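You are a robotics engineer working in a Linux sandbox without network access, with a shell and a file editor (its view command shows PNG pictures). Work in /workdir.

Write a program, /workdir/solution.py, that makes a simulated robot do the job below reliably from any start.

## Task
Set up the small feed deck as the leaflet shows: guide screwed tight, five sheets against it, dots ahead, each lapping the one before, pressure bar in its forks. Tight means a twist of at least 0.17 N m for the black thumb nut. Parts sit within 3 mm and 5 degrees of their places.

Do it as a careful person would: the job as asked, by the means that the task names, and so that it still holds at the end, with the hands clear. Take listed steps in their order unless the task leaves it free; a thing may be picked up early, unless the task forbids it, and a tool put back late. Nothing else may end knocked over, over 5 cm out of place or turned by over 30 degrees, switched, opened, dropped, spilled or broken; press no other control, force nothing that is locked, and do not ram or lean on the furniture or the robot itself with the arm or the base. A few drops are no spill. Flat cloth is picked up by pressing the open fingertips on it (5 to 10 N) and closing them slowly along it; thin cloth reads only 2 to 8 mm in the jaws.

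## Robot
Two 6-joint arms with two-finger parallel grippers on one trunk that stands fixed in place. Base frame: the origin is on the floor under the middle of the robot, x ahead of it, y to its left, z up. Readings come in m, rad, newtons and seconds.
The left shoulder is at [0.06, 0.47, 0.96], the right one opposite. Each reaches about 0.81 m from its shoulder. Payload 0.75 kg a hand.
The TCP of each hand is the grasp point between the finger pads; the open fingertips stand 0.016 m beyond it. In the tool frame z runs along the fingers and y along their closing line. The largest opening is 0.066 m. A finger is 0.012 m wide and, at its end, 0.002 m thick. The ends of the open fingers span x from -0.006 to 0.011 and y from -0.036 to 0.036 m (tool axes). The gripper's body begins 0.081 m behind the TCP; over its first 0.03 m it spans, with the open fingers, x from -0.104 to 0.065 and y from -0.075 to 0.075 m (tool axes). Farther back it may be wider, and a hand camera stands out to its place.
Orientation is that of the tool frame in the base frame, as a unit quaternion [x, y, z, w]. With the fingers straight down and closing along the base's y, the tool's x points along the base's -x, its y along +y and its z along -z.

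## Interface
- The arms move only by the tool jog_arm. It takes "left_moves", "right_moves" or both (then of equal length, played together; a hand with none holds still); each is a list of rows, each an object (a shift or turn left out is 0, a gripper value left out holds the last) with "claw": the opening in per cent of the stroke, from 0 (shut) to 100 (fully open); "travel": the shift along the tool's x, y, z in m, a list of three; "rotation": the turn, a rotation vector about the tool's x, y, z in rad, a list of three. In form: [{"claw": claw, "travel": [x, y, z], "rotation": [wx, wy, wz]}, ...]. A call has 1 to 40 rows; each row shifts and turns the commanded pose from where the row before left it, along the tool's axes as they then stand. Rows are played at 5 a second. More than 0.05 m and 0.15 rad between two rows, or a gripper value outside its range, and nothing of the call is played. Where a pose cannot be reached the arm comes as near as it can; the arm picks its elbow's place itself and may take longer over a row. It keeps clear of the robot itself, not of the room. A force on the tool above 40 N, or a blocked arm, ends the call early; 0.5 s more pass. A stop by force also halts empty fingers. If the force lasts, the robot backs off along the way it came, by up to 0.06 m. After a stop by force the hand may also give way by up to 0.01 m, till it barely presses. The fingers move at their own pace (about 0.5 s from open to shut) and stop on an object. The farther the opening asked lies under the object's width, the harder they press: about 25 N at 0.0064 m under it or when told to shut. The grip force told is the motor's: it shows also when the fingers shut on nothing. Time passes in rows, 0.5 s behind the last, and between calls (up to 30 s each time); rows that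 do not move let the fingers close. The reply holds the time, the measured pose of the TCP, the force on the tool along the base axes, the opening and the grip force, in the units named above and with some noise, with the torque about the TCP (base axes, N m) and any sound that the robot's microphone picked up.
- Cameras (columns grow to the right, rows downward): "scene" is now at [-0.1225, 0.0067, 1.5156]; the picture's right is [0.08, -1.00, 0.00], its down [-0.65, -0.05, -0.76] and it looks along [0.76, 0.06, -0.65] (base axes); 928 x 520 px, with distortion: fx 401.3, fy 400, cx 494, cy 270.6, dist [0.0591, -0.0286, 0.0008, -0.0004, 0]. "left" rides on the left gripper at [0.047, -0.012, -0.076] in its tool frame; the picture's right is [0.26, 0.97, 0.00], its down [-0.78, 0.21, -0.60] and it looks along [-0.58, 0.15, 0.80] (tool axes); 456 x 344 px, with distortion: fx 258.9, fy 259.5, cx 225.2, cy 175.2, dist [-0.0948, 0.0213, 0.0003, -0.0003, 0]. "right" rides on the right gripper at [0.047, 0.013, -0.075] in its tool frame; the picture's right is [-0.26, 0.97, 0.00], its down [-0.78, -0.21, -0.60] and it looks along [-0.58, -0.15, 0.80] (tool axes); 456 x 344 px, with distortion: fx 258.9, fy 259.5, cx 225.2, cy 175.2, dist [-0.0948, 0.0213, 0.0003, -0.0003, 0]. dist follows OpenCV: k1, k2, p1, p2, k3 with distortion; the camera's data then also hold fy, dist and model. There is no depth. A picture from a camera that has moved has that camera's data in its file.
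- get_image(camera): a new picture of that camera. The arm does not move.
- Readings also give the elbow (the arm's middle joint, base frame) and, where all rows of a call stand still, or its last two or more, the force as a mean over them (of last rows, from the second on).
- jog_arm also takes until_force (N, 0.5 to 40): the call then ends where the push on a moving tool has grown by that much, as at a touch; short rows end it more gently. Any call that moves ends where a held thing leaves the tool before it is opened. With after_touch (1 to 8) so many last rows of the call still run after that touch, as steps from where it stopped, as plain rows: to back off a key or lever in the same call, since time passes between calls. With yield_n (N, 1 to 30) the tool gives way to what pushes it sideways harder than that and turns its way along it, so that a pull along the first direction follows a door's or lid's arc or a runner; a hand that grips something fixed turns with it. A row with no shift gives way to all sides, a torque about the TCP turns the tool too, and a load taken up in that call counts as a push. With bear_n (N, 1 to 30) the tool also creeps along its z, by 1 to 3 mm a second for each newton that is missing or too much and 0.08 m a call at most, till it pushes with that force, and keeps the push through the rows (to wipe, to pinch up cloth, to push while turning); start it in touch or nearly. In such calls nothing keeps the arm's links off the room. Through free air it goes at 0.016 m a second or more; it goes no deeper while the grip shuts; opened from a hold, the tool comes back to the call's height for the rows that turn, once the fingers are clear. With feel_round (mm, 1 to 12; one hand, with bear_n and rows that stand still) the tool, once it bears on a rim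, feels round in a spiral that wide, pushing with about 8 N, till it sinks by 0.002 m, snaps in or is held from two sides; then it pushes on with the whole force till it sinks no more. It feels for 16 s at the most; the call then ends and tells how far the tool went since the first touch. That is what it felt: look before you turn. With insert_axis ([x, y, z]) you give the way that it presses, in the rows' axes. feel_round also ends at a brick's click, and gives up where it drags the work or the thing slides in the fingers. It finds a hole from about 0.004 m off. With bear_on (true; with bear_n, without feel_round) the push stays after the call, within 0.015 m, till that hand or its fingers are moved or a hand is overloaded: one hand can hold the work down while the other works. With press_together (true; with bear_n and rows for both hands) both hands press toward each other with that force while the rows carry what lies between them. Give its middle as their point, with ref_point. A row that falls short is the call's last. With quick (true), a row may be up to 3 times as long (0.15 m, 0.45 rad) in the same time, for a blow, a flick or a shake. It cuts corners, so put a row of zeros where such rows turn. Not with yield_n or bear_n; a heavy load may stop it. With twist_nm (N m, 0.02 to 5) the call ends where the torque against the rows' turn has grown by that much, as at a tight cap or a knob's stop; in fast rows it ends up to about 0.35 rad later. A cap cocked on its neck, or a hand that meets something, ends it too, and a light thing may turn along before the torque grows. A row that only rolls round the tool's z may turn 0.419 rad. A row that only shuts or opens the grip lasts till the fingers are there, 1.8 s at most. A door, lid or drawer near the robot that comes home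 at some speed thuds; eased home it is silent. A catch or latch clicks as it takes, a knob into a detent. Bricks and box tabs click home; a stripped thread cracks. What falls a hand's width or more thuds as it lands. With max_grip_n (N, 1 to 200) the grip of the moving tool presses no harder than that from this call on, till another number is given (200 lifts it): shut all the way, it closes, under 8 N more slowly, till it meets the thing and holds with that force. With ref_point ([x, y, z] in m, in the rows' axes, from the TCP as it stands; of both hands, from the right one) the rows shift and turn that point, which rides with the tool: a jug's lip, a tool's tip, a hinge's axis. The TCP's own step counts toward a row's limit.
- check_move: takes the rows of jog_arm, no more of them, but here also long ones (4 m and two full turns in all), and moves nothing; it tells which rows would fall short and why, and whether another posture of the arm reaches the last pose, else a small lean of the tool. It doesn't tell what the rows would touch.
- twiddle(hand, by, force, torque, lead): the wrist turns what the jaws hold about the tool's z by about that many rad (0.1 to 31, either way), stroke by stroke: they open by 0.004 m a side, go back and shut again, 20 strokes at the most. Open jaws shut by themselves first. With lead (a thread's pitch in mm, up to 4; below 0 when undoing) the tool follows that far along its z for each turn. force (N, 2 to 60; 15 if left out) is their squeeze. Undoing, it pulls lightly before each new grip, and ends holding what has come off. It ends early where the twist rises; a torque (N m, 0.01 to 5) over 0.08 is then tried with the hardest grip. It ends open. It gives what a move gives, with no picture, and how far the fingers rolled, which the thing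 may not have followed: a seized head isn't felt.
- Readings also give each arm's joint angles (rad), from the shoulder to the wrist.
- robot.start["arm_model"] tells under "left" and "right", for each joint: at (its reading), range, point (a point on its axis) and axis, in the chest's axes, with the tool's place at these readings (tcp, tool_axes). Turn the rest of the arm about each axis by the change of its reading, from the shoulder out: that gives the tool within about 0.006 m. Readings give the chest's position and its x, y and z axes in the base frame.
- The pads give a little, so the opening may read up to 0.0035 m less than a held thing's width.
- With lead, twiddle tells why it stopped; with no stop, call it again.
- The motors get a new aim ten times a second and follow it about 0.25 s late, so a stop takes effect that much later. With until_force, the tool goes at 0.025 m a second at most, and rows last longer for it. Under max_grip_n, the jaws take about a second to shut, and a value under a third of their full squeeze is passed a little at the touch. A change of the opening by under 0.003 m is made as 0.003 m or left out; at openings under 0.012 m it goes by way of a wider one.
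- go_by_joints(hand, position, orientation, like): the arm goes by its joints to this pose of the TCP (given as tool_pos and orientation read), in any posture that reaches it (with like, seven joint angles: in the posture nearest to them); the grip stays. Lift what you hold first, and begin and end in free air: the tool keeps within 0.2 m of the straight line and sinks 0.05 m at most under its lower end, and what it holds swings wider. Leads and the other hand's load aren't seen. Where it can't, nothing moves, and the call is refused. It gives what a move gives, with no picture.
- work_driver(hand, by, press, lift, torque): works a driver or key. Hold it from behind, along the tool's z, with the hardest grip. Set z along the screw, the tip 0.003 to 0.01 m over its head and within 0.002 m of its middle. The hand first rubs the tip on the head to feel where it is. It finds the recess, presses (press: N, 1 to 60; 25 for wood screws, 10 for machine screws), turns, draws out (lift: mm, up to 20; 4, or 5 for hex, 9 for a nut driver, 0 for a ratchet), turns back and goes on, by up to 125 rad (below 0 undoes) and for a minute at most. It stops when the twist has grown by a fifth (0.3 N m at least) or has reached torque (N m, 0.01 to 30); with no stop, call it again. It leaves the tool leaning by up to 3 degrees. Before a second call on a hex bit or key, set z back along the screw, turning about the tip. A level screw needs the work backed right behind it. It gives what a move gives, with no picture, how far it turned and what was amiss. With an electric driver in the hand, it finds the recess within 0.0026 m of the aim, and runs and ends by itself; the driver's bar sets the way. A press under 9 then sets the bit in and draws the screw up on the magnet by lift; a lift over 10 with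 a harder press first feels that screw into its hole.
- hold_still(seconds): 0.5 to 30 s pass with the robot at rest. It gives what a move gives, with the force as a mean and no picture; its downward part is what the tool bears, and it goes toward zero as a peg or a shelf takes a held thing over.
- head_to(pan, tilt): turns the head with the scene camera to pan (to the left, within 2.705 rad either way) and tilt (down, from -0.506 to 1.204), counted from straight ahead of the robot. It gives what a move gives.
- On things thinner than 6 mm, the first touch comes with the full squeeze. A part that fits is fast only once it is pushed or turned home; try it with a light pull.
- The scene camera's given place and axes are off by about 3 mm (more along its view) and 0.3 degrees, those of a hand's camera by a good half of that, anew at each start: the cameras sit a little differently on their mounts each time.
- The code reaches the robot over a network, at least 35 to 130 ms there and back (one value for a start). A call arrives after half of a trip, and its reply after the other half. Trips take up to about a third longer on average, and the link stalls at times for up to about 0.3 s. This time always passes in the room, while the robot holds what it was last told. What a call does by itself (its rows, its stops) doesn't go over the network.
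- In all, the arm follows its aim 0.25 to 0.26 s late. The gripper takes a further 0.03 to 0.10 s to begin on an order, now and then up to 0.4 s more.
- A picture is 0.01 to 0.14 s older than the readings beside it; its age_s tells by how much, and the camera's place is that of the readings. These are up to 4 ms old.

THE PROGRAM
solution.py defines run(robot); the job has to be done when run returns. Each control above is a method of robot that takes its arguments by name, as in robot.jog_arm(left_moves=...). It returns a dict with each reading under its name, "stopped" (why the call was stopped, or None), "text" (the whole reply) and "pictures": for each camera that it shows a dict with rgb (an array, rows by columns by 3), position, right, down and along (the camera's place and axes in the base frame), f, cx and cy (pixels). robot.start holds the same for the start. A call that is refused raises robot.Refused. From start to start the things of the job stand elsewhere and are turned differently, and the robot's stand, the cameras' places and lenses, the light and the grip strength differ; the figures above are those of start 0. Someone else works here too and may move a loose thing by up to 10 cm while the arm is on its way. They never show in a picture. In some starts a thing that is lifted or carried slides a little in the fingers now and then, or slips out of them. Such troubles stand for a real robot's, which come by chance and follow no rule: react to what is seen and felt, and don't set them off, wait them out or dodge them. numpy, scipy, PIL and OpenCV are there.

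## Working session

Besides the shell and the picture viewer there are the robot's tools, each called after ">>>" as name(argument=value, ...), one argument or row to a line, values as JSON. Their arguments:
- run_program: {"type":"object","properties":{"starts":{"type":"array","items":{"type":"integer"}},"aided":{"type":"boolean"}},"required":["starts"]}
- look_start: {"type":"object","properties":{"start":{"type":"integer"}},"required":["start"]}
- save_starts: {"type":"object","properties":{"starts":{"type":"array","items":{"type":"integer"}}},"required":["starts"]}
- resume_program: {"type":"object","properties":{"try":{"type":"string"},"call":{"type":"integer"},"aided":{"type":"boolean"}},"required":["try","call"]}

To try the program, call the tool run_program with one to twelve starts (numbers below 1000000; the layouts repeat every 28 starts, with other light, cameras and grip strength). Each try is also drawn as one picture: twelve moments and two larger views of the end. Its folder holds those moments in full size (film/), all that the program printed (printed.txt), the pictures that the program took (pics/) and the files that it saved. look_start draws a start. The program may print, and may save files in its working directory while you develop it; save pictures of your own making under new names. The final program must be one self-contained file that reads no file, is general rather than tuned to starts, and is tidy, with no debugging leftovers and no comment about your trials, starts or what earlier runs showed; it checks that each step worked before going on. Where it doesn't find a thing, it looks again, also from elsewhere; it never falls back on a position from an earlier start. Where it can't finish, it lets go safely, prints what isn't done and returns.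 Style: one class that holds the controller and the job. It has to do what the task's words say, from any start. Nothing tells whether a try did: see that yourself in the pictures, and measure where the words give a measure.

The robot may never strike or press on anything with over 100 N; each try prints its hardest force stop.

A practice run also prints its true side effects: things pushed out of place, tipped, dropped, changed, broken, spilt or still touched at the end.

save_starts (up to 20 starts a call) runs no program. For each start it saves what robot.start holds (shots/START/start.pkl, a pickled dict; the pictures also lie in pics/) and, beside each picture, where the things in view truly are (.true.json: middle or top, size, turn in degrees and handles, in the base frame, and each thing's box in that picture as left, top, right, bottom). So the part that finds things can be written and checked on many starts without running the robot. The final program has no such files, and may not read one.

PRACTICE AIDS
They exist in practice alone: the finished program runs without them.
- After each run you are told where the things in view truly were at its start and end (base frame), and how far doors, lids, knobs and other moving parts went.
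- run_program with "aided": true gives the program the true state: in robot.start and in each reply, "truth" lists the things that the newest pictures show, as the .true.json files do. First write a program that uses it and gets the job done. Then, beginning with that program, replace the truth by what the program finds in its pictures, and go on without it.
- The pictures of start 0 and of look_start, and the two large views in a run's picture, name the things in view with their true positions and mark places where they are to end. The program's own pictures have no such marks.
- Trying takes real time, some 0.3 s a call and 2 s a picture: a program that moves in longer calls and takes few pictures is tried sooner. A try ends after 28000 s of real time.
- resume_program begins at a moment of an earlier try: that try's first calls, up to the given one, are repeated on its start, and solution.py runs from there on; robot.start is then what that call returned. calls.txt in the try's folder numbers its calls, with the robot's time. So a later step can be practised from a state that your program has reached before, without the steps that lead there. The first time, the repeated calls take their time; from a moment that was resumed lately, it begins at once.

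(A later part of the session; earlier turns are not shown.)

```bash
cd /workdir && cat job1.py
```

```text
# ---------------------------------------------------------------- what the readings miss

# The error of an arm: its joints' offsets, a shift and turn of its base, a shift of the tool,
# and a shift and turn that hold only near the present posture.
ERROR_SIZES = np.array([0.012, 0.015, 0.015, 0.05, 0.05, 0.05] + [0.007] * 3 + [0.005] * 3 + [0.001] * 3
                       + [0.0007] * 3 + [0.003] * 3)


def error_slopes(pose):
    """How the errors other than the joints' shift and turn the tool."""
    eye, zero = np.eye(3), np.zeros((3, 3))
    lever = np.cross(eye, pose[:3, 3] - [0.45, 0, 0.78]).T
    return np.block([[eye, lever, pose[:3, :3], eye, zero], [zero, eye, zero, zero, eye]])


def true_of(arm, read):
    pose, _ = forward(arm.side, joints_for(arm.side, read) + arm.error[:6])
    return nudged(pose, error_slopes(pose) @ arm.error[6:], pose[:3, 3])


def as_mounted(arm, pose):
    return nudged(pose, -error_slopes(pose) @ arm.error[6:], pose[:3, 3])


def joints_to(arm, target):
    """The joint readings at which the tool truly stands at the target, or as near as it reaches."""
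    return joints_for(arm.side, drawn_in(arm.side, as_mounted(arm, target), WRIST_REACH + 0.005)) - arm.error[:6]


def strain(arm, tool):
    """The cost of a pose for an arm, which grows toward the end of its reach."""
    if np.linalg.norm(wrist_of(arm.side, tool)) > WRIST_REACH + 0.04:
        return np.inf
    pose = as_mounted(arm, tool)
    reach, joints = np.linalg.norm(wrist_of(arm.side, pose)), joints_for(arm.side, pose) - arm.error[:6]
    if reach > WRIST_REACH or np.any(joints < JOINT_LOW) or np.any(joints > JOINT_HIGH):
        return np.inf
    return (max(reach - 0.565, 0) / 0.025) ** 2 + max(abs(joints[5]) - 2, 0)


class FeedDeckJob:
    """Controls both arms and sets up the feed deck."""

    def __init__(self, robot):
        self.robot = robot
        self.arms = [self.new_arm('left', -1), self.new_arm('right', 1)]
        self.deck = None
        self.parts, self.stands = [], []
        self.setbacks = 0

    def new_arm(self, name, side):
        start = self.robot.start
        read = self.reading(start, name)
        mount = inverse(read) @ make_view(start['pictures'][name]).pose
        return SimpleNamespace(name=name, side=side, read=read, aim=read, tool=read, given_mount=mount, mount=mount,
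                               width=start[name + '_gripper_width'], angles=start[name + '_joint angles'],
                               parked=False, aim_known=False, held=None, grip=None, grip_width=None, origin=None,
                               lead=np.zeros(6), error=np.zeros(len(ERROR_SIZES)), doubt=np.diag(ERROR_SIZES ** 2))

    # ------------------------------------------------------------ readings

    @staticmethod
    def reading(reply, name):
        return frame(reply[name + '_tool_pos'], Rotation.from_quat(reply[name + '_orientation']).as_matrix())

    def note(self, arm, read):
        """Takes in a new reading of the tool's pose; what was known only of the old posture fades."""
        step = gap(arm.read, read)
        fade = np.ones(len(ERROR_SIZES))
        fade[-6:] = np.exp(-(np.linalg.norm(step[:3]) + 0.2 * np.linalg.norm(step[3:])) / 0.2)
        arm.error = arm.error * fade
        arm.doubt = arm.doubt * np.outer(fade, fade) + np.diag((1 - fade ** 2) * ERROR_SIZES ** 2)
        arm.read, arm.tool = read, true_of(arm, read)
        if arm.held:
            arm.held.pose = arm.tool @ inverse(arm.grip)

    def take_in(self, arm, reply):
        self.note(arm, self.reading(reply, arm.name))
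        arm.width, arm.angles = reply[arm.name + '_gripper_width'], reply[arm.name + '_joint angles']
        return reply

    @staticmethod
    def holds(arm, kind):
        return max(kind.width - 0.0045, 0.0008) < arm.width < kind.width + 0.004

    # ------------------------------------------------------------ moving

    def play(self, arm, aims, **options):
        """Takes the commanded pose through these poses; a number among them is an opening."""
        rows = []
        for aim in aims:
            if np.isscalar(aim):
                rows.append({'claw': float(np.clip(100 * aim / FULL_OPENING, 0, 100))})
                continue
            for pose in between(arm.aim, aim, 0.049, 0.148):
                step = inverse(arm.aim) @ pose
                rows.append({'travel': step[:3, 3].tolist(), 'rotation': turn_of(step).tolist()})
                arm.aim = pose
        for first in range(0, len(rows), 40):
            reply = self.take_in(arm, self.robot.jog_arm(**{arm.name + '_moves': rows[first:first + 40]}, **options))
            if reply['stopped']:
                self.forget_aim(arm)
                break
        if arm.held and not self.holds(arm, arm.held.kind):
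            part, arm.held = arm.held, None
            part.lost = True
            raise RuntimeError('the %s slipped out of the fingers' % part.kind.name)
        return reply

    @staticmethod
    def forget_aim(arm):
        """After a stop the commanded pose is about where the tool is, and known only roughly."""
        arm.aim, arm.lead, arm.aim_known = arm.read, np.zeros(6), False

    def renew_aim(self, arm):
        """Sets the commanded pose anew. Needs free air."""
        aim = forward(arm.side, joints_for(arm.side, arm.read) + SAG)[0]
        try:
            self.take_in(arm, self.robot.go_by_joints(
                hand=arm.name, position=aim[:3, 3].tolist(), like=list(arm.angles),
                orientation=Rotation.from_matrix(aim[:3, :3]).as_quat().tolist()))
        except self.robot.Refused:
            return
        arm.aim, arm.lead, arm.aim_known = aim, SAG, True

    def steer(self, arm, path, **options):
        """Goes through joint readings, leading each joint by the play that its friction gives it."""
        arm.parked = False
        start = joints = joints_for(arm.side, arm.read)
        way, aims = np.zeros(6), []
        for wanted in path:
            if not np.isscalar(wanted):
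                moving = np.abs(wanted - joints) * JOINT_LEVER > 0.3 * MM
                way, joints = np.where(moving, np.sign(wanted - joints), way), np.where(moving, wanted, joints)
                wanted = forward(arm.side, wanted + arm.lead + way * JOINT_PLAY)[0]
            aims.append(wanted)
        return self.play(arm, aims, **options), start, way

    def glide(self, arm, path, **options):
        """Steers through free air, and learns where the middle of each joint's play now lies."""
        reply, start, way = self.steer(arm, path, **options)
        if reply['stopped']:
            raise RuntimeError('the %s arm was stopped: %s' % (arm.name, reply['stopped']))
        miss = gap(arm.read, arm.aim)
        if np.linalg.norm(miss[:3]) > 0.06 or np.linalg.norm(miss[3:]) > 0.25:
            self.forget_aim(arm)
            raise RuntimeError('the %s arm did not follow' % arm.name)
        joints = joints_for(arm.side, arm.read)
        off = joints_for(arm.side, arm.aim) - joints - arm.lead
        slid = np.clip(way * (joints - start) / JOINT_PLAY - 0.2, 0, 0.8)
        arm.lead = arm.lead + np.where(np.abs(off) > JOINT_PLAY, 0.8 * (off - np.sign(off) * JOINT_PLAY),
                                       slid * (off - way * JOINT_PLAY))
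        return reply

    def follow(self, arm, poses, **options):
        return self.glide(arm, [pose if np.isscalar(pose) else joints_to(arm, pose) for pose in poses], **options)

    def go(self, arm, target, pace=0.035, **options):
        return self.follow(arm, between(arm.tool, target, pace), **options)

    def correction(self, arm, target, weights):
        """Joint readings that mend the tool's error with little movement of the stiffest joints."""
        joints = joints_for(arm.side, arm.read)
        slopes = forward(arm.side, joints)[1] * weights[:, None]
        miss, cost = gap(arm.tool, target) * weights, (8 * JOINT_PLAY * JOINT_LEVER) ** 2
        step = np.linalg.solve(slopes.T @ slopes + np.diag(cost), slopes.T @ miss)
        cost = np.where(np.abs(step) * JOINT_LEVER > 0.4 * MM, cost, 1e3)
        return joints + np.linalg.solve(slopes.T @ slopes + np.diag(cost), slopes.T @ miss)

    def settle(self, arm, target, level=0.7, height=1.0, yaw=1.0, tries=8):
        """Corrects the tool's pose till it is within these limits (mm and degrees); level may be a pair for x and y."""
        weights = 0.7 * MM / np.r_[np.r_[level * np.ones(2), height] * MM, np.radians([1.2, 1.2, yaw])]
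        for attempt in range(tries + 1):
            miss = gap(arm.tool, target) * weights / (0.7 * MM)
            if max(np.hypot(*miss[:2]), abs(miss[2]), np.hypot(*miss[3:5]), abs(miss[5])) < 1 + 0.06 * attempt:
                return True
            if attempt < tries:
                self.glide(arm, [self.correction(arm, target, weights)])
        return False

    def reach(self, arm, target, *limits):
        """Settles the tool at a target that it has to get to."""
        lead = arm.lead
        if not self.settle(arm, target, *limits, tries=10) and np.linalg.norm(gap(arm.tool, target)[:3]) > 3 * MM:
            arm.lead = lead
            self.steer(arm, [joints_for(arm.side, arm.read)])
            raise RuntimeError('the %s hand does not get where it should' % arm.name)

    def stir(self, arm, radius, twist, turns=3):
        """Circles the tool level from the wrist, out to a radius and back, while it twists to and fro."""
        joints = joints_for(arm.side, arm.read)
        slopes = forward(arm.side, joints)[1][[0, 1, 5], 3:]
        shares = np.linspace(0, 1, 9 * turns + 1)[1:]
        reach, angles = radius * np.abs(np.sin(np.pi * shares)) ** 0.7, 2 * np.pi * turns * shares
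        steps = np.c_[reach * np.cos(angles), reach * np.sin(angles), twist * np.sin(1.67 * angles)]
        steps[-1] = 0
        self.steer(arm, [joints + np.r_[0, 0, 0, np.linalg.solve(slopes, step)] for step in steps])

    def travel(self, arm, target):
        """Goes up, across and down to a pose, with the other arm out of the way."""
        for other in self.arms:
            if other is not arm and not other.parked:
                self.park(other)
        self.cross(arm, target)

    def route(self, arm, target, height):
        """The poses of a way up, across at this height or above, and down."""
        stops = [shifted(pose, UP * max(self.ground() + height - pose[2, 3], 0)) for pose in (arm.tool, target)]
        first, last = (np.r_[pose[:3, 3], joints_to(arm, pose)] for pose in stops)
        stops[1:1] = [frame(stop[:3], forward(arm.side, stop[3:])[0][:3, :3])
                      for stop in np.linspace(first, last, int(abs(last[-1] - first[-1]) / 1.7) + 2)[1:-1]]
        across = [pose for start, end in zip(stops, stops[1:]) for pose in between(start, end, 0.03)]
        return between(arm.tool, stops[0], 0.025), [stops[0]] + across, between(stops[-1], target, 0.025)

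    def cross(self, arm, target):
        """Goes up, across and down to a pose; what the hand holds is carried no higher than it must be."""
        step, heights, points = gap(arm.tool, target), [0.125], hand_points(arm.width)[0]
        if np.linalg.norm(step[:2]) < 0.015 and np.linalg.norm(step[3:]) < 0.15:
            heights = [0.0]
        elif arm.held:
            heights = np.arange(0.06, 0.16, 0.012)
            points = np.vstack([points, carry(inverse(arm.grip), outline_of(arm.held.solids, 15 * MM))])
        for height in heights:
            up, across, down = self.route(arm, target, height)
            if all(distances(self.obstacles(arm.held), carry(pose, points)).min() > 0.016 for pose in across):
                break
        if not arm.aim_known:
            self.follow(arm, up)
            self.renew_aim(arm)
            up = []
        self.follow(arm, up + across + down)

    def park(self, arm):
        self.cross(arm, frame([0.3, -0.52 * arm.side, 1.08], DOWN))
        arm.parked = True

    def ground(self):
        return TABLE_HEIGHT if self.deck is None else self.deck[2, 3]

    # ------------------------------------------------------------ looking

    def look(self, arm):
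        """A picture from the hand's camera, with the pose that this camera truly has."""
        view = make_view(self.robot.get_image(camera=arm.name)['pictures'][arm.name])
        self.note(arm, view.pose @ inverse(arm.given_mount))
        view.pose = arm.tool @ arm.mount
        hide_fingers(view, arm.mount, arm.width)
        return view

    def bodies(self, but=None):
        """The board, the stands of the sheets, and the parts whose places are known."""
        parts = [(part.solids, part.pose) for part in self.parts if part is not but and not part.lost]
        return [(BOARD, self.deck)] + self.stands + parts

    def scenery(self):
        return [(LEAFLET[0], self.deck @ LEAFLET[1]), ARM_PLATE]

    def obstacles(self, but=None):
        if self.deck is None:
            return []
        return [(DECK, self.deck)] + self.scenery() + self.bodies(but)

    def locate_hand(self, arm, view):
        """Corrects the arm's errors by how the deck lies in a picture of its camera."""
        pivot, others = arm.tool[:3, 3], self.scenery() + self.bodies()
        deck = [(DECK, self.deck)] + [(part.solids, part.pose) for part in self.parts if part.landmark]
        slopes = np.c_[forward(arm.side, joints_for(arm.side, arm.tool))[1], error_slopes(arm.tool)]
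        spread = slopes @ arm.doubt @ slopes.T
        angle = np.sqrt(np.trace(spread[3:, 3:]))
        step, reaches = np.zeros(6), (7, 4, 2.5, 2)
        if angle > 0.015:
            aim = search_aim(view, deck, others, min(3 * angle, 0.15))
            step, reaches = np.r_[np.cross(aim, pivot - view.pose[:3, 3]), aim], (12, 10, 8, 6, 4, 2.5, 2)
        fit = fit_edges(view, deck, others, pivot, spread, reaches, step=step, along=True)
        if fit.share < 0.33 and len(fit.good) > 150 and angle <= 0.015:
            raise RuntimeError('the deck is not where it should be')
        if fit.share < 0.58 or fit.count < 30:
            return False
        gain = arm.doubt @ slopes.T @ np.linalg.inv(spread)
        wanted, before = inverse(nudged(np.eye(4), fit.step, pivot)) @ arm.tool, arm.error
        for _ in range(3):
            arm.error = before + gain @ (gap(true_of(arm, arm.read), wanted) + slopes @ (arm.error - before))
        arm.doubt = arm.doubt - gain @ (spread - fit.spread) @ gain.T
        self.note(arm, arm.read)
        view.pose = arm.tool @ arm.mount
        return True

    def viewpoint(self, arm, point, height, swing=0.0, pitch=0.0, roll=0.0):
        """A pose with the tool this high over the board from which the hand's camera sees a point."""
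        way = point - shoulder_of(arm.side)
        axes = tool_axes(np.arctan2(way[1], way[0]) + swing, pitch, roll)
        along, offset = axes @ arm.mount[:3, 2], axes @ arm.mount[:3, 3]
        eye = point + along * (self.ground() + height + offset[2] - point[2]) / along[2]
        pose = drawn_in(arm.side, frame(eye - offset, axes), WRIST_REACH - 0.01)
        return shifted(pose, UP * max(PLATE_TOP + 0.05 - pose[2, 3], 0) * (pose[0, 3] < PLATE_FRONT + 0.13))

    def observe(self, point, height=0.125, swing=0.0):
        """A picture of a point from the nearer hand; the one that is out already counts as a little nearer."""
        arm = min(self.arms, key=lambda arm: np.linalg.norm(point - shoulder_of(arm.side)) + 0.1 * arm.parked)
        poses = [self.viewpoint(arm, point, height, swing + more) for more in (0, 0.5, -0.5, 1.0, -1.0)]
        beside = point[None] - [0.035, 0, 0.01]
        self.travel(arm, min(poses, key=lambda pose: screened([ARM_PLATE], (pose @ arm.mount)[:3, 3], beside)[0]))
        view = self.look(arm)
        self.locate_hand(arm, view)
        return view

    def calibrate(self, arm):
        """Learns where the camera sits on the hand, and how the arm's readings err, from views of the deck."""
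        shots, mounts = [], [arm.given_mount]
        middle = carry(self.deck, [0.01, 0, BED * MM])
        for height, swing, pitch, roll in ((0.2, 0, 0, 0), (0.14, 0.5, 0.3, 0), (0.16, -0.5, -0.1, 0.15), (0.14, 0, 0.2, -0.25)):
            self.travel(arm, self.viewpoint(arm, middle, height, swing * arm.side, pitch, roll * arm.side))
            self.take_in(arm, self.robot.hold_still(seconds=0.5))
            shots.append(make_view(self.robot.get_image(camera=arm.name)['pictures'][arm.name]))
            mounts.append(inverse(arm.read) @ shots[-1].pose)
        arm.given_mount = nudged(mounts[0], np.mean([gap(mounts[0], mount) for mount in mounts], 0), mounts[0][:3, 3])
        arm.mount = mount_from_fingers(shots, arm.given_mount)
        seen = 0
        for view in shots:
            self.note(arm, view.pose @ inverse(arm.given_mount))
            view.pose = arm.tool @ arm.mount
            hide_fingers(view, arm.mount, arm.width)
            seen += self.locate_hand(arm, view)
        return seen >= 3

    def overview(self, pan=0.0, tilt=0.95):
        """A picture from the head with both arms out of the way."""
        for arm in self.arms:
            if not arm.parked:
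                self.park(arm)
        self.robot.head_to(pan=pan, tilt=tilt)
        return make_view(self.robot.get_image(camera='scene')['pictures']['scene'])

    def deck_in(self, view):
        """The pose of the deck in a picture from the head, or None."""
        guess, best = frame([0.48, 0, TABLE_HEIGHT]), (0, None)
        for pose in search_level(view, DECK, guess, [], (0.2, 0.3), np.radians([0, -5, 5, -10, 10]), 3, width=2.0):
            fit = fit_edges(view, [(DECK, pose)], [(BOARD, pose)] + self.parts_on_deck(pose), pose[:3, 3],
                            spread_of(20, 15, 0.2, 4), (5, 4, 3, 2, 2), 6 * MM, along=True)
            if fit.share > 0.45 and fit.count > best[0]:
                found = nudged(pose, fit.step, pose[:3, 3])
                best = fit.count, frame(found[:3, 3], about('z', yaw_of(found)))
        return best[1]

    def on_deck(self):
        """The parts that lie on the deck, or were last seen there."""
        return [part for part in self.parts if part.pose is not None and part.pose[2, 3] > self.ground() + 0.03
                and distances([(DECK_BLOCK, self.deck)], part.pose[None, :3, 3]) < 0.05]

    def parts_on_deck(self, deck):
        return [(part.solids, deck @ inverse(self.deck) @ part.pose) for part in self.on_deck() if not part.lost]

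    def find_deck(self):
        """Finds the deck from the head, if need be with the head turned; what lies on a shifted deck goes along."""
        for pan, tilt in ((0.0, 0.95), (0.2, 0.85), (-0.2, 1.05)):
            view = self.overview(pan, tilt)
            deck = self.deck_in(view)
            if deck is None:
                continue
            if self.deck is None:
                self.deck = deck
            elif np.linalg.norm(gap(self.deck, deck)[:2]) > 5 * MM or abs(gap(self.deck, deck)[5]) > 0.02:
                deck[2, 3] = self.ground()
                for part in self.on_deck():
                    part.pose = deck @ inverse(self.deck) @ part.pose
                self.deck = deck
                for arm in self.arms:
                    arm.doubt = arm.doubt + np.diag(ERROR_SIZES ** 2 * (np.arange(len(ERROR_SIZES)) >= 6))
            return view
        raise RuntimeError('the deck was not found')
```

```bash
cd /workdir && cat job2.py
```

```text
    # ------------------------------------------------------------ finding the parts

    def fit_part(self, part, view, pose, spread, reaches):
        """The pose near a given one at which a part fits a picture best, and how well; its ends must show too."""
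        fit = fit_edges(view, [(part.solids, pose)], self.obstacles(part), pose[:3, 3], spread, reaches, 2 * MM)
        found = SimpleNamespace(pose=nudged(pose, fit.step, pose[:3, 3]), share=0.0, score=0.0)
        if fit.count >= 20:
            crosswise = fit.good[np.abs(fit.edges.tangents @ pose[:3, 0]) < 0.7]
            found.share = min(fit.share, (crosswise.sum() + 1) / (len(crosswise) + 1) + 0.2)
            found.score = fit.count - 0.3 * (len(fit.good) - fit.count)
        return found

    def resting(self, part, pose, view):
        """How a part that a picture shows at this pose would lie on the things under it."""
        middle, axes = pose[:3, 3], about('z', yaw_of(pose))
        sight, outline = middle - view.pose[:3, 3], outline_of(part.solids, 2.5 * MM)
        offsets = (outline - np.clip(outline, -2.5 * MM, 2.5 * MM) * [1, 1, 0]) @ axes.T
        for _ in range(2):
            tops = np.maximum(tops_under([(DECK, self.deck)] + self.bodies(part), middle + offsets), self.ground())
            height, *slopes = linprog([1, *offsets[:, :2].mean(0)], -np.c_[np.ones(len(offsets)), offsets[:, :2]],
                                      offsets[:, 2] - tops, bounds=[(None, None), (-0.7, 0.7), (-0.7, 0.7)]).x
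            middle = middle + sight * (height - middle[2]) / sight[2]
        return frame(middle, turn(np.arctan([slopes[1], -slopes[0], 0])) @ axes)

    def spot(self, part, view, guesses, least):
        """Takes the pose of a part from the best of some guesses, the first by preference, if a picture bears it out."""
        if not guesses:
            return False
        near = is_near(view, guesses[0])
        spread = spread_of(4, 0.5, 0.3, 1) if part.kind.round else spread_of(4, 2, 2 if near else 0.7, 3)
        reaches = (7, 5, 3, 2, 2) if near else (3, 2.5, 2, 2)
        fits = [self.fit_part(part, view, guess, spread, reaches) for guess in guesses]
        best = max(fits, key=lambda fit: (fit.share >= least, fit.score * (1.05 if fit is fits[0] else 1)))
        if not part.kind.round:
            twin = self.fit_part(part, view, best.pose @ part.kind.twin, spread, reaches)
            best = twin if twin.score > best.score * (1.0 if part.lost else 1.1) else best
        rest = self.resting(part, best.pose, view)
        if abs(rest[2, 3] - best.pose[2, 3]) < 4 * MM:
            rested = self.fit_part(part, view, rest, spread_of(3, 0.3, 0.3, 2), (4, 3, 2, 2))
            best = rested if rested.share > best.share - 0.05 else best
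        if best.share >= least:
            part.pose, part.lost = without_roll(best.pose) if part.kind is KINDS.bar else best.pose, False
        return best.share >= least

    def recognise(self, part, view):
        """Whether a picture from a hand shows a part about where it is thought to lie; notes where exactly."""
        guesses = search_level(view, part.solids, part.pose, self.obstacles(part), (0.015, 0.015),
                               np.radians([0] if part.kind.round else (0, -3, 3)))
        part.lost = not self.spot(part, view, [part.pose] + guesses, part.kind.shows)
        return not part.lost

    def scan(self, part, view, middle, span, yaws):
        """Guesses for a part that lies within a span of a point, on the board or on the deck."""
        yaws, pose = np.radians([0] if part.kind.round else yaws), self.deck @ part.kind.lying
        pose[:2, 3] = middle[:2]
        taken = [(DECK_BLOCK, self.deck)] + self.scenery() + self.bodies(part)[1:]
        guesses = search_level(view, part.solids, pose, [(BOARD, self.deck)], span, yaws, 4, taken + part.decoys)
        if part.pose is not None and distances([(DECK_BLOCK, self.deck)], pose[None, :3, 3]) < 0.08:
            pose = self.deck @ pose_at(0, 0, BELT + 3 - outline_of(part.solids, 1.0)[:, 2].min() / MM)
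            for stuff in ('bed', 'belt'):
                ground = [box((-400, 400), (-400, 400), (0, BED), stuff)], self.deck
                guesses += search_level(view, part.solids, pose, [ground], (0.15, 0.15), yaws, 4, self.scenery() + part.decoys)
        return guesses

    def outlooks(self, last):
        """Pictures that may show a lost part, each with the middle, the span and the turns (degrees) to search in it."""
        view = self.overview()
        turns = np.arange(-44, 45, 4) + (0 if last is None else np.degrees(yaw_of(inverse(self.deck) @ last)))
        if last is not None:
            point = np.r_[last[:2, 3], self.ground() + 0.02]
            yield view, point, (0.12, 0.12), turns
            yield self.observe(point, 0.16), point, (0.12, 0.12), turns
        yield view, self.deck[:3, 3], WHOLE_BOARD, (0, -4, 4)
        yield view, self.deck[:3, 3], WHOLE_BOARD, np.arange(-88, 89, 4)
        for point in [carry(self.deck, [x, y, 0]) for y in (-0.24, 0.24, 0, -0.36) for x in (-0.09, 0.1)]:
            yield self.observe(point, 0.16), point, (0.12, 0.12), turns

    def search(self, part):
        """Looks for a lost part from the head and from the hands: about where it last was, and all over the board."""
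        for view, middle, span, turns in self.outlooks(part.pose):
            guesses = self.scan(part, view, middle, span, turns)
            if self.spot(part, view, [self.resting(part, guess, view) for guess in guesses] + guesses, part.kind.shows + 0.13):
                if self.recognise(part, self.observe(part.pose[:3, 3])):
                    return
                part.decoys.append((NUT, shifted(part.pose, -7 * MM * UP)))
        part.decoys = []
        raise RuntimeError('the %s was not found' % part.kind.name)

    def survey(self):
        """Finds the deck and what parts the head can see, and calibrates both hands."""
        self.deck, self.parts, self.stands = None, [], []
        view = self.find_deck()
        for kind, count in ((KINDS.sheet, 5), (KINDS.bar, 1), (KINDS.guide, 1), (KINDS.nut, 2)):
            for _ in range(count):
                part = SimpleNamespace(kind=kind, solids=kind.solids, pose=None, home=None, lost=True, task=None,
                                       placed=False, landmark=False, decoys=[], bad_grips=[])
                self.parts.append(part)
                self.spot(part, view, self.scan(part, view, self.deck[:3, 3], WHOLE_BOARD, (0, -4, 4)), kind.shows + 0.13)
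        self.stands = [(STAND, frame([*part.pose[:2, 3], self.ground()], self.deck[:3, :3]))
                       for part in self.parts if part.kind is KINDS.sheet and not part.lost]
        for arm in self.arms:
            if not self.calibrate(arm):
                raise RuntimeError('the %s hand could not see the deck' % arm.name)

    def lies_at(self, part, place):
        """Looks, from up to three sides, whether a part that is thought to be near a place lies within its limits.

        One that was seen there before is given a little more room.
        """
        if np.linalg.norm(gap(part.pose, place)[:3]) > 0.012:
            return False
        misses, excess = [], np.inf
        for swing in (0, 0.5, -0.5):
            part.lost = False
            if self.recognise(part, self.observe(part.pose[:3, 3], swing=swing)):
                misses.append(gap(place, part.pose))
                part.pose = nudged(place, np.mean(misses, 0), place[:3, 3])
                excess = misfit(part.kind, part.pose, place) / (1.25 if part.placed else 1)
                if excess < 1 or excess > 2.5 or len(misses) > 1:
                    break
        part.lost, part.placed = not misses, excess < 1
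        return part.placed

    def confirm(self, part, place):
        part.pose = place
        if not self.lies_at(part, place):
            raise RuntimeError('the %s does not lie at its place' % part.kind.name)

    # ------------------------------------------------------------ planning

    def clear(self, tool, opening, part, pose):
        """Whether the hand keeps off all things, with the part at this pose."""
        points, margins = hand_points(opening)
        itself = [] if any(arm.held is part for arm in self.arms) else [(part.solids, pose)]
        return bool(np.all(distances(self.obstacles(part) + itself, carry(tool, points)) > margins))

    def cheapest(self, arm, part, grip, poses, opening):
        """Of some poses of a part, each with its cost, the best at which an arm can hold it by a grip."""
        priced = [(cost + strain(arm, pose @ grip), pose) for cost, pose in poses]
        for cost, pose in sorted(priced, key=lambda pair: pair[0]):
            if cost < np.inf and self.clear(pose @ grip, opening, part, pose):
                return cost, pose
        return np.inf, None

    def plan_move(self, part, pose, place):
        """The best arm and grip that take a part from a pose to a place."""
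        kind, best = part.kind, SimpleNamespace(cost=np.inf)
        starts, ends = [(cost, pose @ way) for cost, way in kind.ways], [(cost, place @ way) for cost, way in kind.releases]
        for cost, grip in sorted(kind.grips, key=lambda pair: pair[0]):
            cost += sum(2.0 for bad in part.bad_grips if np.linalg.norm(gap(bad, grip)[:3]) < 5 * MM)
            for arm in self.arms:
                first, start = self.cheapest(arm, part, grip, starts, kind.opening) if cost < best.cost else (np.inf, None)
                if cost + first < best.cost:
                    second, end = self.cheapest(arm, part, grip, ends, kind.release)
                    if cost + first + second < best.cost:
                        best = SimpleNamespace(cost=cost + first + second, arm=arm, grip=grip, start=start, end=end,
                                               place=place, staged=False)
        return best

    def plan(self, part, place):
        """The first move on a part's way to its place: straight there, or to a stage where it is gripped anew."""
        best = self.plan_move(part, part.pose, place)
        for stage in [self.deck @ stage for stage in part.kind.stages]:
            outline = carry(stage, outline_of(part.solids, 10 * MM))
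            if best.cost > STAGING_COST and distances(self.bodies(part)[1:], outline).min() > 4 * MM:
                first = self.plan_move(part, part.pose, stage)
                first.cost += STAGING_COST
                first.cost += self.plan_move(part, stage, place).cost if first.cost < best.cost else 0
                if first.cost < best.cost:
                    best, first.staged = first, True
        return best

    def part_of(self, task):
        return next((part for part in self.parts if part.task == task), None)

    def part_for(self, task, kind, place):
        """The part that was chosen for a task, at first the spare one that is easiest to bring there; found if lost."""
        if not self.part_of(task):
            spare = [part for part in self.parts if part.kind is kind and part.task is None]
            min(spare, key=lambda part: np.inf if part.lost else min(self.plan_move(part, part.pose, place).cost, 99)).task = task
        part = self.part_of(task)
        if part.lost:
            self.search(part)
        return part

    # ------------------------------------------------------------ picking up and putting down

    def set_opening(self, arm, opening, **options):
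        return self.play(arm, [opening], **options)

    def vantage(self, tool, part):
        """A pose above a grip from which the hand's camera sees what it grips."""
        pose = shifted(tool, 0.05 * (UP - 0.8 * tool[:3, 2] * [1, 1, 0]))
        return pose if self.clear(shifted(pose, -0.01 * UP), FULL_OPENING, part, part.pose) else shifted(tool, 0.05 * UP)

    def let_go(self, arm, opening):
        """Opens the fingers, draws them up and opens them all the way."""
        arm.held = None
        self.set_opening(arm, opening)
        self.follow(arm, between(arm.tool, shifted(arm.tool, 0.05 * UP), 0.012) + [FULL_OPENING])

    def come_down(self, arm, part, grip, opening, watch=True):
        """Takes the empty hand, with this opening, down to its pose at a part; it watches that the part stays there."""
        for height, pace in ((18, 0.02), (3, 0.007)):
            above = shifted(part.pose @ grip, height * MM * UP)
            self.follow(arm, [opening] + between(arm.tool, above, pace))
            if height > 10:
                self.settle(arm, above, 1.5, 3, 1.5, tries=4)
            if watch:
                spread = spread_of(1.5, 0.3 if part.kind.round else 1.5, 0.3, 0.7)
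                found = self.fit_part(part, self.look(arm), part.pose, spread, (5, 3, 2, 2))
                if found.share > part.kind.shows - 0.1:
                    part.pose = found.pose
                elif self.setbacks % 3 < 2:
                    part.lost = True
                    raise RuntimeError('the %s is no longer under the hand' % part.kind.name)
        self.reach(arm, part.pose @ grip, 1.0, 0.8, 1.0)

    def pick(self, part, plan):
        """Looks at a part from just above, grips it and lifts it; gives False where it lies too far off for the plan."""
        arm, kind, way = plan.arm, part.kind, inverse(part.pose) @ plan.start
        grip = way @ plan.grip
        self.travel(arm, self.vantage(part.pose @ grip, part))
        view = self.look(arm)
        self.locate_hand(arm, view)
        if not self.recognise(part, view):
            raise RuntimeError('the %s is not where it should be' % kind.name)
        if misfit(kind, part.pose @ way, plan.start) > 2.5:
            return False
        part.bad_grips.append(plan.grip)
        self.come_down(arm, part, grip, kind.opening)
        spare = carry(inverse(part.pose) @ arm.tool, hand_points(kind.opening)[0])[:, 2].min()
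        if kind is KINDS.sheet and spare > 0:
            self.steer(arm, [joints_to(arm, shifted(arm.tool, -(spare + 1.2 * MM) * UP))])
        self.set_opening(arm, 0.0, max_grip_n=kind.force)
        if not self.holds(arm, kind):
            part.lost = True
            raise RuntimeError('the %s was not between the fingers' % kind.name)
        part.bad_grips.pop()
        part.home = part.pose if part.home is None else part.home
        part.pose, part.placed = part.pose @ way, False
        arm.held, arm.grip, arm.origin = part, inverse(part.pose) @ arm.tool, (part.pose, arm.tool)
        self.go(arm, shifted(arm.tool, 0.025 * UP), 0.008)
        arm.grip_width = arm.width
        return True

    def check_hold(self, arm):
        """Finds where the held part now sits in the fingers, and where the hand truly is."""
        part, view = arm.held, self.look(arm)
        self.locate_hand(arm, view)
        axes, pivot = np.kron(np.eye(2), part.pose[:3, :3]), carry(arm.tool, PAD)
        play, slide = (axes @ np.diag((np.array(sizes) * np.repeat([MM, np.pi / 180], 3)) ** 2) @ axes.T
                       for sizes in (part.kind.play, np.maximum(part.kind.play, (5, 0, 5, 0, 8, 0))))
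        usual, slid = (fit_edges(view, [(part.solids, part.pose)], self.obstacles(part), pivot, spread, reaches, 2 * MM)
                       for spread, reaches in ((play, (6, 4, 3, 2, 2)), (slide, (22, 16, 12, 8, 5, 3, 2, 2))))
        fit = slid if slid.share > usual.share + 0.15 and slid.count > max(usual.count, 60) else usual
        if fit.count >= 15:
            part.pose = nudged(part.pose, fit.step, pivot)
            arm.grip = inverse(part.pose) @ arm.tool

    def allow_for_slide(self, plan):
        """Chooses anew how to put the held part down, if it no longer sits in the fingers as planned."""
        arm, part, slide = plan.arm, plan.arm.held, gap(plan.grip, plan.arm.grip)
        if np.linalg.norm(slide[:3]) > 5 * MM or np.linalg.norm(slide[3:]) > 0.08:
            ends = [(cost, plan.place @ way) for cost, way in part.kind.releases]
            cost, plan.end = self.cheapest(arm, part, arm.grip, ends, part.kind.release)
            if cost == np.inf:
                raise RuntimeError('the %s sits askew in the fingers' % part.kind.name)
            plan.grip = arm.grip
            self.travel(arm, shifted(plan.end @ arm.grip, 0.032 * UP))

    def lower(self, arm, place, heights, level=0.8, yaw=0.5, prying=0.7):
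        """Takes the held part down through these heights (mm) over a place; tells whether nothing held it up.

        A part that is held up stops the hand, or pries the fingers apart by more than prying (mm).
        """
        lead = arm.lead
        for height in heights:
            target = shifted(place @ arm.grip, height * MM * UP)
            for limits in ((level, 1.0, yaw), (3, 3, 2)):
                self.settle(arm, target, *limits, tries=2)
                short = np.linalg.norm(np.minimum(gap(arm.tool, target)[:3], (1, 1, 0))) > 4.5 * MM
                if not short:
                    break
            if short or arm.width > arm.grip_width + prying * MM:
                arm.lead = lead
                self.steer(arm, [joints_for(arm.side, arm.read)])
                return False
        return True

    def insert(self, arm, place, heights, *limits):
        if not self.lower(arm, place, heights, *limits):
            raise RuntimeError('the %s is held up on its way down' % arm.held.kind.name)

    def put_down(self, arm, pose):
        """Lowers the held part to a pose, or till it meets what is under it, and lets go."""
        part = arm.held
        self.lower(arm, pose, (18, 12, 7, 3, 0.5), 1.2, 1.0)
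        self.let_go(arm, part.kind.release)

    def fetch(self, part, place):
        """Gets a part into the hand that can fit it, and holds it over its place."""
        for _ in range(5):
            plan = self.plan(part, place)
            if plan.cost == np.inf:
                part.lost = True
                raise RuntimeError('no hand can take the %s to its place' % part.kind.name)
            if not self.pick(part, plan):
                continue
            self.travel(plan.arm, shifted(plan.end @ plan.arm.grip, 0.032 * UP))
            self.check_hold(plan.arm)
            self.allow_for_slide(plan)
            if not plan.staged:
                return plan
            self.put_down(plan.arm, plan.end)
            part.pose = plan.place
        raise RuntimeError('the %s could not be passed on' % part.kind.name)
```

```bash
cd /workdir && cat job3.py main.py
```

```text
    # ------------------------------------------------------------ the guide

    def fit_guide(self):
        """Stirs the guide on the tops of the studs till both holes take them, and lowers it onto the bed."""
        place = self.deck @ GUIDE_PLACE
        guide = self.part_for('guide', KINDS.guide, place)
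        if not self.lies_at(guide, place):
            guide.solids = GUIDE
            arm = self.fetch(guide, place).arm
            aim = place @ pose_at((0, 0, 2, -2)[self.setbacks % 4], 0, 0)
            self.insert(arm, aim, (26, 23, 20.5, 18), 0.8, 0.4, 1.5)
            for height, radius in ((16, 2.0), (14.5, 3.0), (13, 3.5)):
                self.stir(arm, radius * MM, 0.012)
                self.insert(arm, aim, [height], 1.5, 0.8, 2.0)
            self.insert(arm, place, (10, 7, 4, 0.5), 2.0, 1.0)
            self.let_go(arm, guide.kind.release)
            guide.solids = FITTED_GUIDE
            self.confirm(guide, place)
        guide.solids, guide.pose = FITTED_GUIDE, place

    # ------------------------------------------------------------ the nuts

    def set_nut(self, stud):
        """Puts a nut on the tip of a stud, where it drops onto the start of the thread."""
        top, start = self.deck @ pose_at(*stud, STUD_TOP), self.deck @ pose_at(*stud, BED + PLATE + THREAD)
        nut = self.part_for(stud, KINDS.nut, top)
        nut.turns = 0.0
        if self.lies_at(nut, start):
            return
        plan = self.fetch(nut, top)
        arm = plan.arm

        def sunk():
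            return (top[2, 3] - nut.pose[2, 3]) / MM

        for _ in range(4):
            self.go(arm, shifted(plan.end @ arm.grip, 0.012 * UP), 0.01)
            self.check_hold(arm)
            self.insert(arm, plan.end, (9, 6, 3), 0.6, 3)
            self.steer(arm, [joints_to(arm, shifted(arm.tool, -depth * MM * UP)) for depth in (3, 6, 9)])
            if sunk() < 4:
                down = (-UP @ arm.tool[:3, :3]).tolist()
                self.play(arm, [arm.aim] * 5, bear_n=5, feel_round=4, insert_axis=down)
                self.forget_aim(arm)
            if sunk() >= 4:
                break
        else:
            raise RuntimeError('the nut did not find its stud')
        self.let_go(arm, nut.kind.release)
        self.confirm(nut, start)

    def plan_strokes(self, nut):
        """The arm and the grip that turn a nut farthest at a stroke, and the headings between which they do."""
        pace = np.radians(3)
        best, headings = SimpleNamespace(cost=np.inf), np.arange(-70, 71) * pace
        for arm in self.arms:
            outward = nut.pose[:3, 3] - shoulder_of(arm.side)
            middle = np.argmin(np.abs(headings - np.arctan2(outward[1], outward[0]) + yaw_of(nut.pose)))
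            for pitch, floor in STROKE_GRIPS:
                grip, ends = grip_at(-2 if pitch == 0 else 0, 0, floor, 0, pitch), []
                for way in (1, -1):
                    count = 0
                    for heading in headings[middle::way][:42 if pitch == 0 else 23]:
                        tool = nut.pose @ frame(axes=about('z', heading)) @ grip
                        if strain(arm, tool) == np.inf or not self.clear(tool, nut.kind.release, nut, nut.pose):
                            break
                        count += 1
                    ends.append(headings[middle] + way * pace * (count - 1))
                cost = 230 / (ends[0] - ends[1]) + 2 * pitch + 20 * floor if ends[0] > ends[1] + 0.4 else np.inf
                if cost < best.cost:
                    best = SimpleNamespace(cost=cost, arm=arm, grip=grip, first=ends[0], last=ends[1])
        return best

    def swing(self, nut, plan, heading, pace=0.13):
        """The tool's poses on its way round a nut to a heading."""
        now = self.heading_on(nut, plan)
        return [nut.pose @ frame(axes=about('z', angle)) @ plan.grip
                for angle in np.linspace(now, heading, int(abs(heading - now) / pace) + 2)[1:]]

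    @staticmethod
    def heading_on(nut, plan):
        middle = (plan.first + plan.last) / 2
        return middle + yaw_of(frame(axes=about('z', -middle)) @ inverse(nut.pose) @ plan.arm.tool @ inverse(plan.grip))

    def take_nut(self, nut, plan, heading):
        """Opens the fingers, swings them round a nut to a heading and grips it there."""
        for _ in range(3):
            poses = self.swing(nut, plan, heading)
            self.follow(plan.arm, [nut.kind.release] + poses)
            self.reach(plan.arm, poses[-1], 1.6, 1.6, 4)
            self.set_opening(plan.arm, 0.0, max_grip_n=nut.kind.force)
            if self.holds(plan.arm, nut.kind):
                return
        raise RuntimeError('the nut was not between the fingers')

    def stroke(self, nut, plan, angle, pace=0.13, **options):
        """Turns the gripped nut clockwise by up to this angle; gives the twist at the end, or None after a stop."""
        start = self.heading_on(nut, plan)
        poses = self.swing(nut, plan, max(start - angle, plan.last), pace)
        reply = self.steer(plan.arm, [joints_to(plan.arm, pose) for pose in poses], **options)[0]
        if reply['stopped'] and 'torque' not in reply['stopped']:
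            raise RuntimeError('the turning of the nut was stopped: ' + reply['stopped'])
        nut.turns += (start - self.heading_on(nut, plan)) / (2 * np.pi)
        return None if reply['stopped'] else reply[plan.arm.name + '_wrist_torque'][2]

    def screw_nut(self, stud):
        """Runs a nut down stroke by stroke till it is snug, and then twists it tight with a fresh grip."""
        seat = self.deck @ pose_at(*stud, BED + PLATE)
        nut = self.part_of(stud)
        nut.pose, nut.lost = seat, False
        plan = self.plan_strokes(nut)
        if plan.cost == np.inf:
            raise RuntimeError('no hand can turn the nut')

        def follow_thread():
            nut.pose = shifted(seat, max(THREAD - nut.turns, 1) * MM * UP)

        follow_thread()
        arm, grip = plan.arm, frame(axes=about('z', plan.first)) @ plan.grip
        self.travel(arm, self.vantage(nut.pose @ grip, nut))
        self.locate_hand(arm, self.look(arm))
        self.come_down(arm, nut, grip, nut.kind.release, watch=False)
        friction, twist, limit = [0.08], 0.0, max(nut.turns + 0.7, THREAD + 1.7)
        while twist < TIGHT or nut.turns < THREAD - 1:
            if nut.turns > limit:
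                raise RuntimeError('the nut does not come tight')
            follow_thread()
            self.take_nut(nut, plan, plan.first)
            twist, idle = 0.0, self.stroke(nut, plan, 2 * np.pi, twist_nm=SNUG)
            if idle is None:
                self.take_nut(nut, plan, min(max(self.heading_on(nut, plan), plan.last + 0.7), plan.first))
                twist = (self.stroke(nut, plan, 0.5, 0.05) or 0.0) - np.median(friction)
            elif nut.turns < THREAD - 1:
                friction.append(idle)
        self.let_go(arm, nut.kind.release)
        self.confirm(nut, seat)
        nut.pose, nut.landmark = seat, True

    # ------------------------------------------------------------ the sheets and the bar

    def sheet_place(self, number):
        """Against the guide, with the tail at a red mark and the front edge on the sheet before."""
        lap = np.degrees(np.arcsin(SHEET_THICKNESS / SHEET_STEP)) if number else 0.0
        return self.deck @ pose_at(TAILS[number] + SHEET_HALF_WIDTH, SHEET_Y, BELT, -90) @ raised_ways([0], [lap])[0][1]

    def push_sheet(self, sheet, place):
        """Pushes a sheet that lies a little short of its place ahead by its tail, with the shut fingertips."""
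        short, aside = (inverse(self.deck)[:3, :3] @ gap(sheet.pose, place)[:3])[:2]
        if sheet.lost or not 1.2 * MM < short < 0.012 or abs(aside) > 2.4 * MM or abs(gap(sheet.pose, place)[5]) > 0.06:
            return False
        level = frame([*sheet.pose[:2, 3], self.ground() + BELT * MM], about('z', yaw_of(sheet.pose)))
        options = [(cost + strain(arm, level @ tip), arm, level @ tip) for cost, tip in PUSH_TIPS for arm in self.arms
                   if self.clear(level @ tip, 0.0, sheet, sheet.pose)]
        cost, arm, start = min(options, key=lambda option: option[0], default=(np.inf, None, None))
        if cost == np.inf:
            return False
        self.travel(arm, self.vantage(start, sheet))
        self.locate_hand(arm, self.look(arm))
        self.come_down(arm, sheet, inverse(sheet.pose) @ start, 0.0, watch=False)
        for left in (2.5, 1.0, 0.0):
            end = shifted(start, (PUSH_GAP * MM + short - left * MM) * self.deck[:3, 0])
            self.settle(arm, end, (0.5, 2), 1.5, 2, tries=3)
        self.go(arm, start, 0.004)
        self.let_go(arm, 0.0)
        sheet.pose = place
        return True

    def lay_sheet(self, number):
        """Lays a sheet against the guide with its tail at a red mark, lapping the one before."""
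        place = self.sheet_place(number)
        sheet = self.part_for(number, KINDS.sheet, place)
        if self.lies_at(sheet, place):
            return
        if self.push_sheet(sheet, place):
            return self.confirm(sheet, place)
        plan = self.fetch(sheet, place)
        arm, aside = plan.arm, shifted(plan.end, -2 * MM * self.deck[:3, 1])
        self.insert(arm, aside, (20, 12, 6), 1.2, 0.8, 2)
        self.check_hold(arm)
        self.insert(arm, aside, [1.5], 1.0, 0.6, 2)
        self.reach(arm, shifted(plan.end, 0.7 * MM * self.deck[:3, 1]) @ arm.grip, (0.6, 1.0), 1.4, 0.6)
        self.let_go(arm, sheet.kind.release)
        self.confirm(sheet, place)

    def fit_bar(self):
        """Lowers the pressure bar into both forks."""
        place = self.deck @ BAR_PLACE
        bar = self.part_for('bar', KINDS.bar, place)
        if self.lies_at(bar, place):
            return
        plan = self.fetch(bar, place)
        self.insert(plan.arm, plan.end, (26, 20), 0.8, 0.3)
        self.check_hold(plan.arm)
        self.insert(plan.arm, plan.end, (17, 14), 0.7, 0.3)
        self.insert(plan.arm, plan.end, (10, 6, 3, 1), 1.2, 0.5)
        self.let_go(plan.arm, bar.kind.release)
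        self.confirm(bar, place)

    def put_aside(self, part):
        """Takes a part off the deck, back to where it first lay."""
        if part.lost:
            self.search(part)
        plan = self.fetch(part, part.home)
        self.put_down(plan.arm, plan.end)
        part.pose = part.home

    def stack(self, first, count):
        """Sees to it that the sheets and then the bar lie right, from the first up to a count of them.

        After a setback it begins at the bottom. What lies on a sheet that has been shifted is taken off.
        """
        tasks = [*range(len(TAILS)), 'bar'][:count]
        if self.part_of(tasks[-1]) and self.part_of(tasks[-1]).lost:
            self.search(self.part_of(tasks[-1]))
        for number in range(0 if self.setbacks else first, count):
            above = [part for task in tasks[number + 1:] for part in self.on_deck() if part.task == task]
            while above and not self.lies_at(self.part_of(number), self.sheet_place(number)):
                self.put_aside(above.pop())
            if tasks[number] == 'bar':
                self.fit_bar()
            elif not above:
                self.lay_sheet(number)

    # ------------------------------------------------------------ the whole job

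    def free_hands(self):
        """Puts back what a hand still holds, and draws the hands up."""
        for arm in self.arms:
            if arm.held:
                pose, tool = arm.origin
                self.go(arm, shifted(arm.tool, 0.03 * UP), 0.01)
                self.travel(arm, shifted(tool, 0.03 * UP))
                arm.grip = inverse(pose) @ tool
                self.put_down(arm, shifted(pose, 2 * MM * UP))
            elif arm.tool[2, 3] < self.ground() + 0.1:
                self.let_go(arm, min(arm.width + 0.016, FULL_OPENING))

    def attempt(self, step, *arguments):
        """Tries a step till it works; after a setback it first frees the hands and looks at the deck anew."""
        for self.setbacks in range(ATTEMPTS):
            try:
                if self.setbacks:
                    self.free_hands()
                    self.find_deck()
                step(*arguments)
                return True
            except (RuntimeError, self.robot.Refused) as setback:
                print('Setback: %s.' % setback)
        return False

    def steps(self):
        steps = [('finding the deck and the parts', self.survey), ('the guide on its studs', self.fit_guide)]
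        for name, stud in zip(('far', 'near'), STUDS):
            steps += [('the %s nut on its stud' % name, self.set_nut, stud), ('the %s nut tight' % name, self.screw_nut, stud)]
        layers = ['sheet %d' % (number + 1) for number in range(len(TAILS))] + ['the pressure bar in its forks']
        steps += [(name, self.stack, number, number + 1) for number, name in enumerate(layers)]
        return steps + [('the last check of the sheets and the bar', self.stack, 0, len(layers))]

    def withdraw(self):
        self.free_hands()
        for arm in self.arms:
            if not arm.parked:
                self.park(arm)

    def run(self):
        steps = self.steps()
        while steps and self.attempt(*steps[0][1:]):
            steps.pop(0)
        self.attempt(self.withdraw)
        print('Not done: %s.' % ', '.join(step[0] for step in steps) if steps else 'The feed deck is set up.')


def run(robot):
    FeedDeckJob(robot).run()
```

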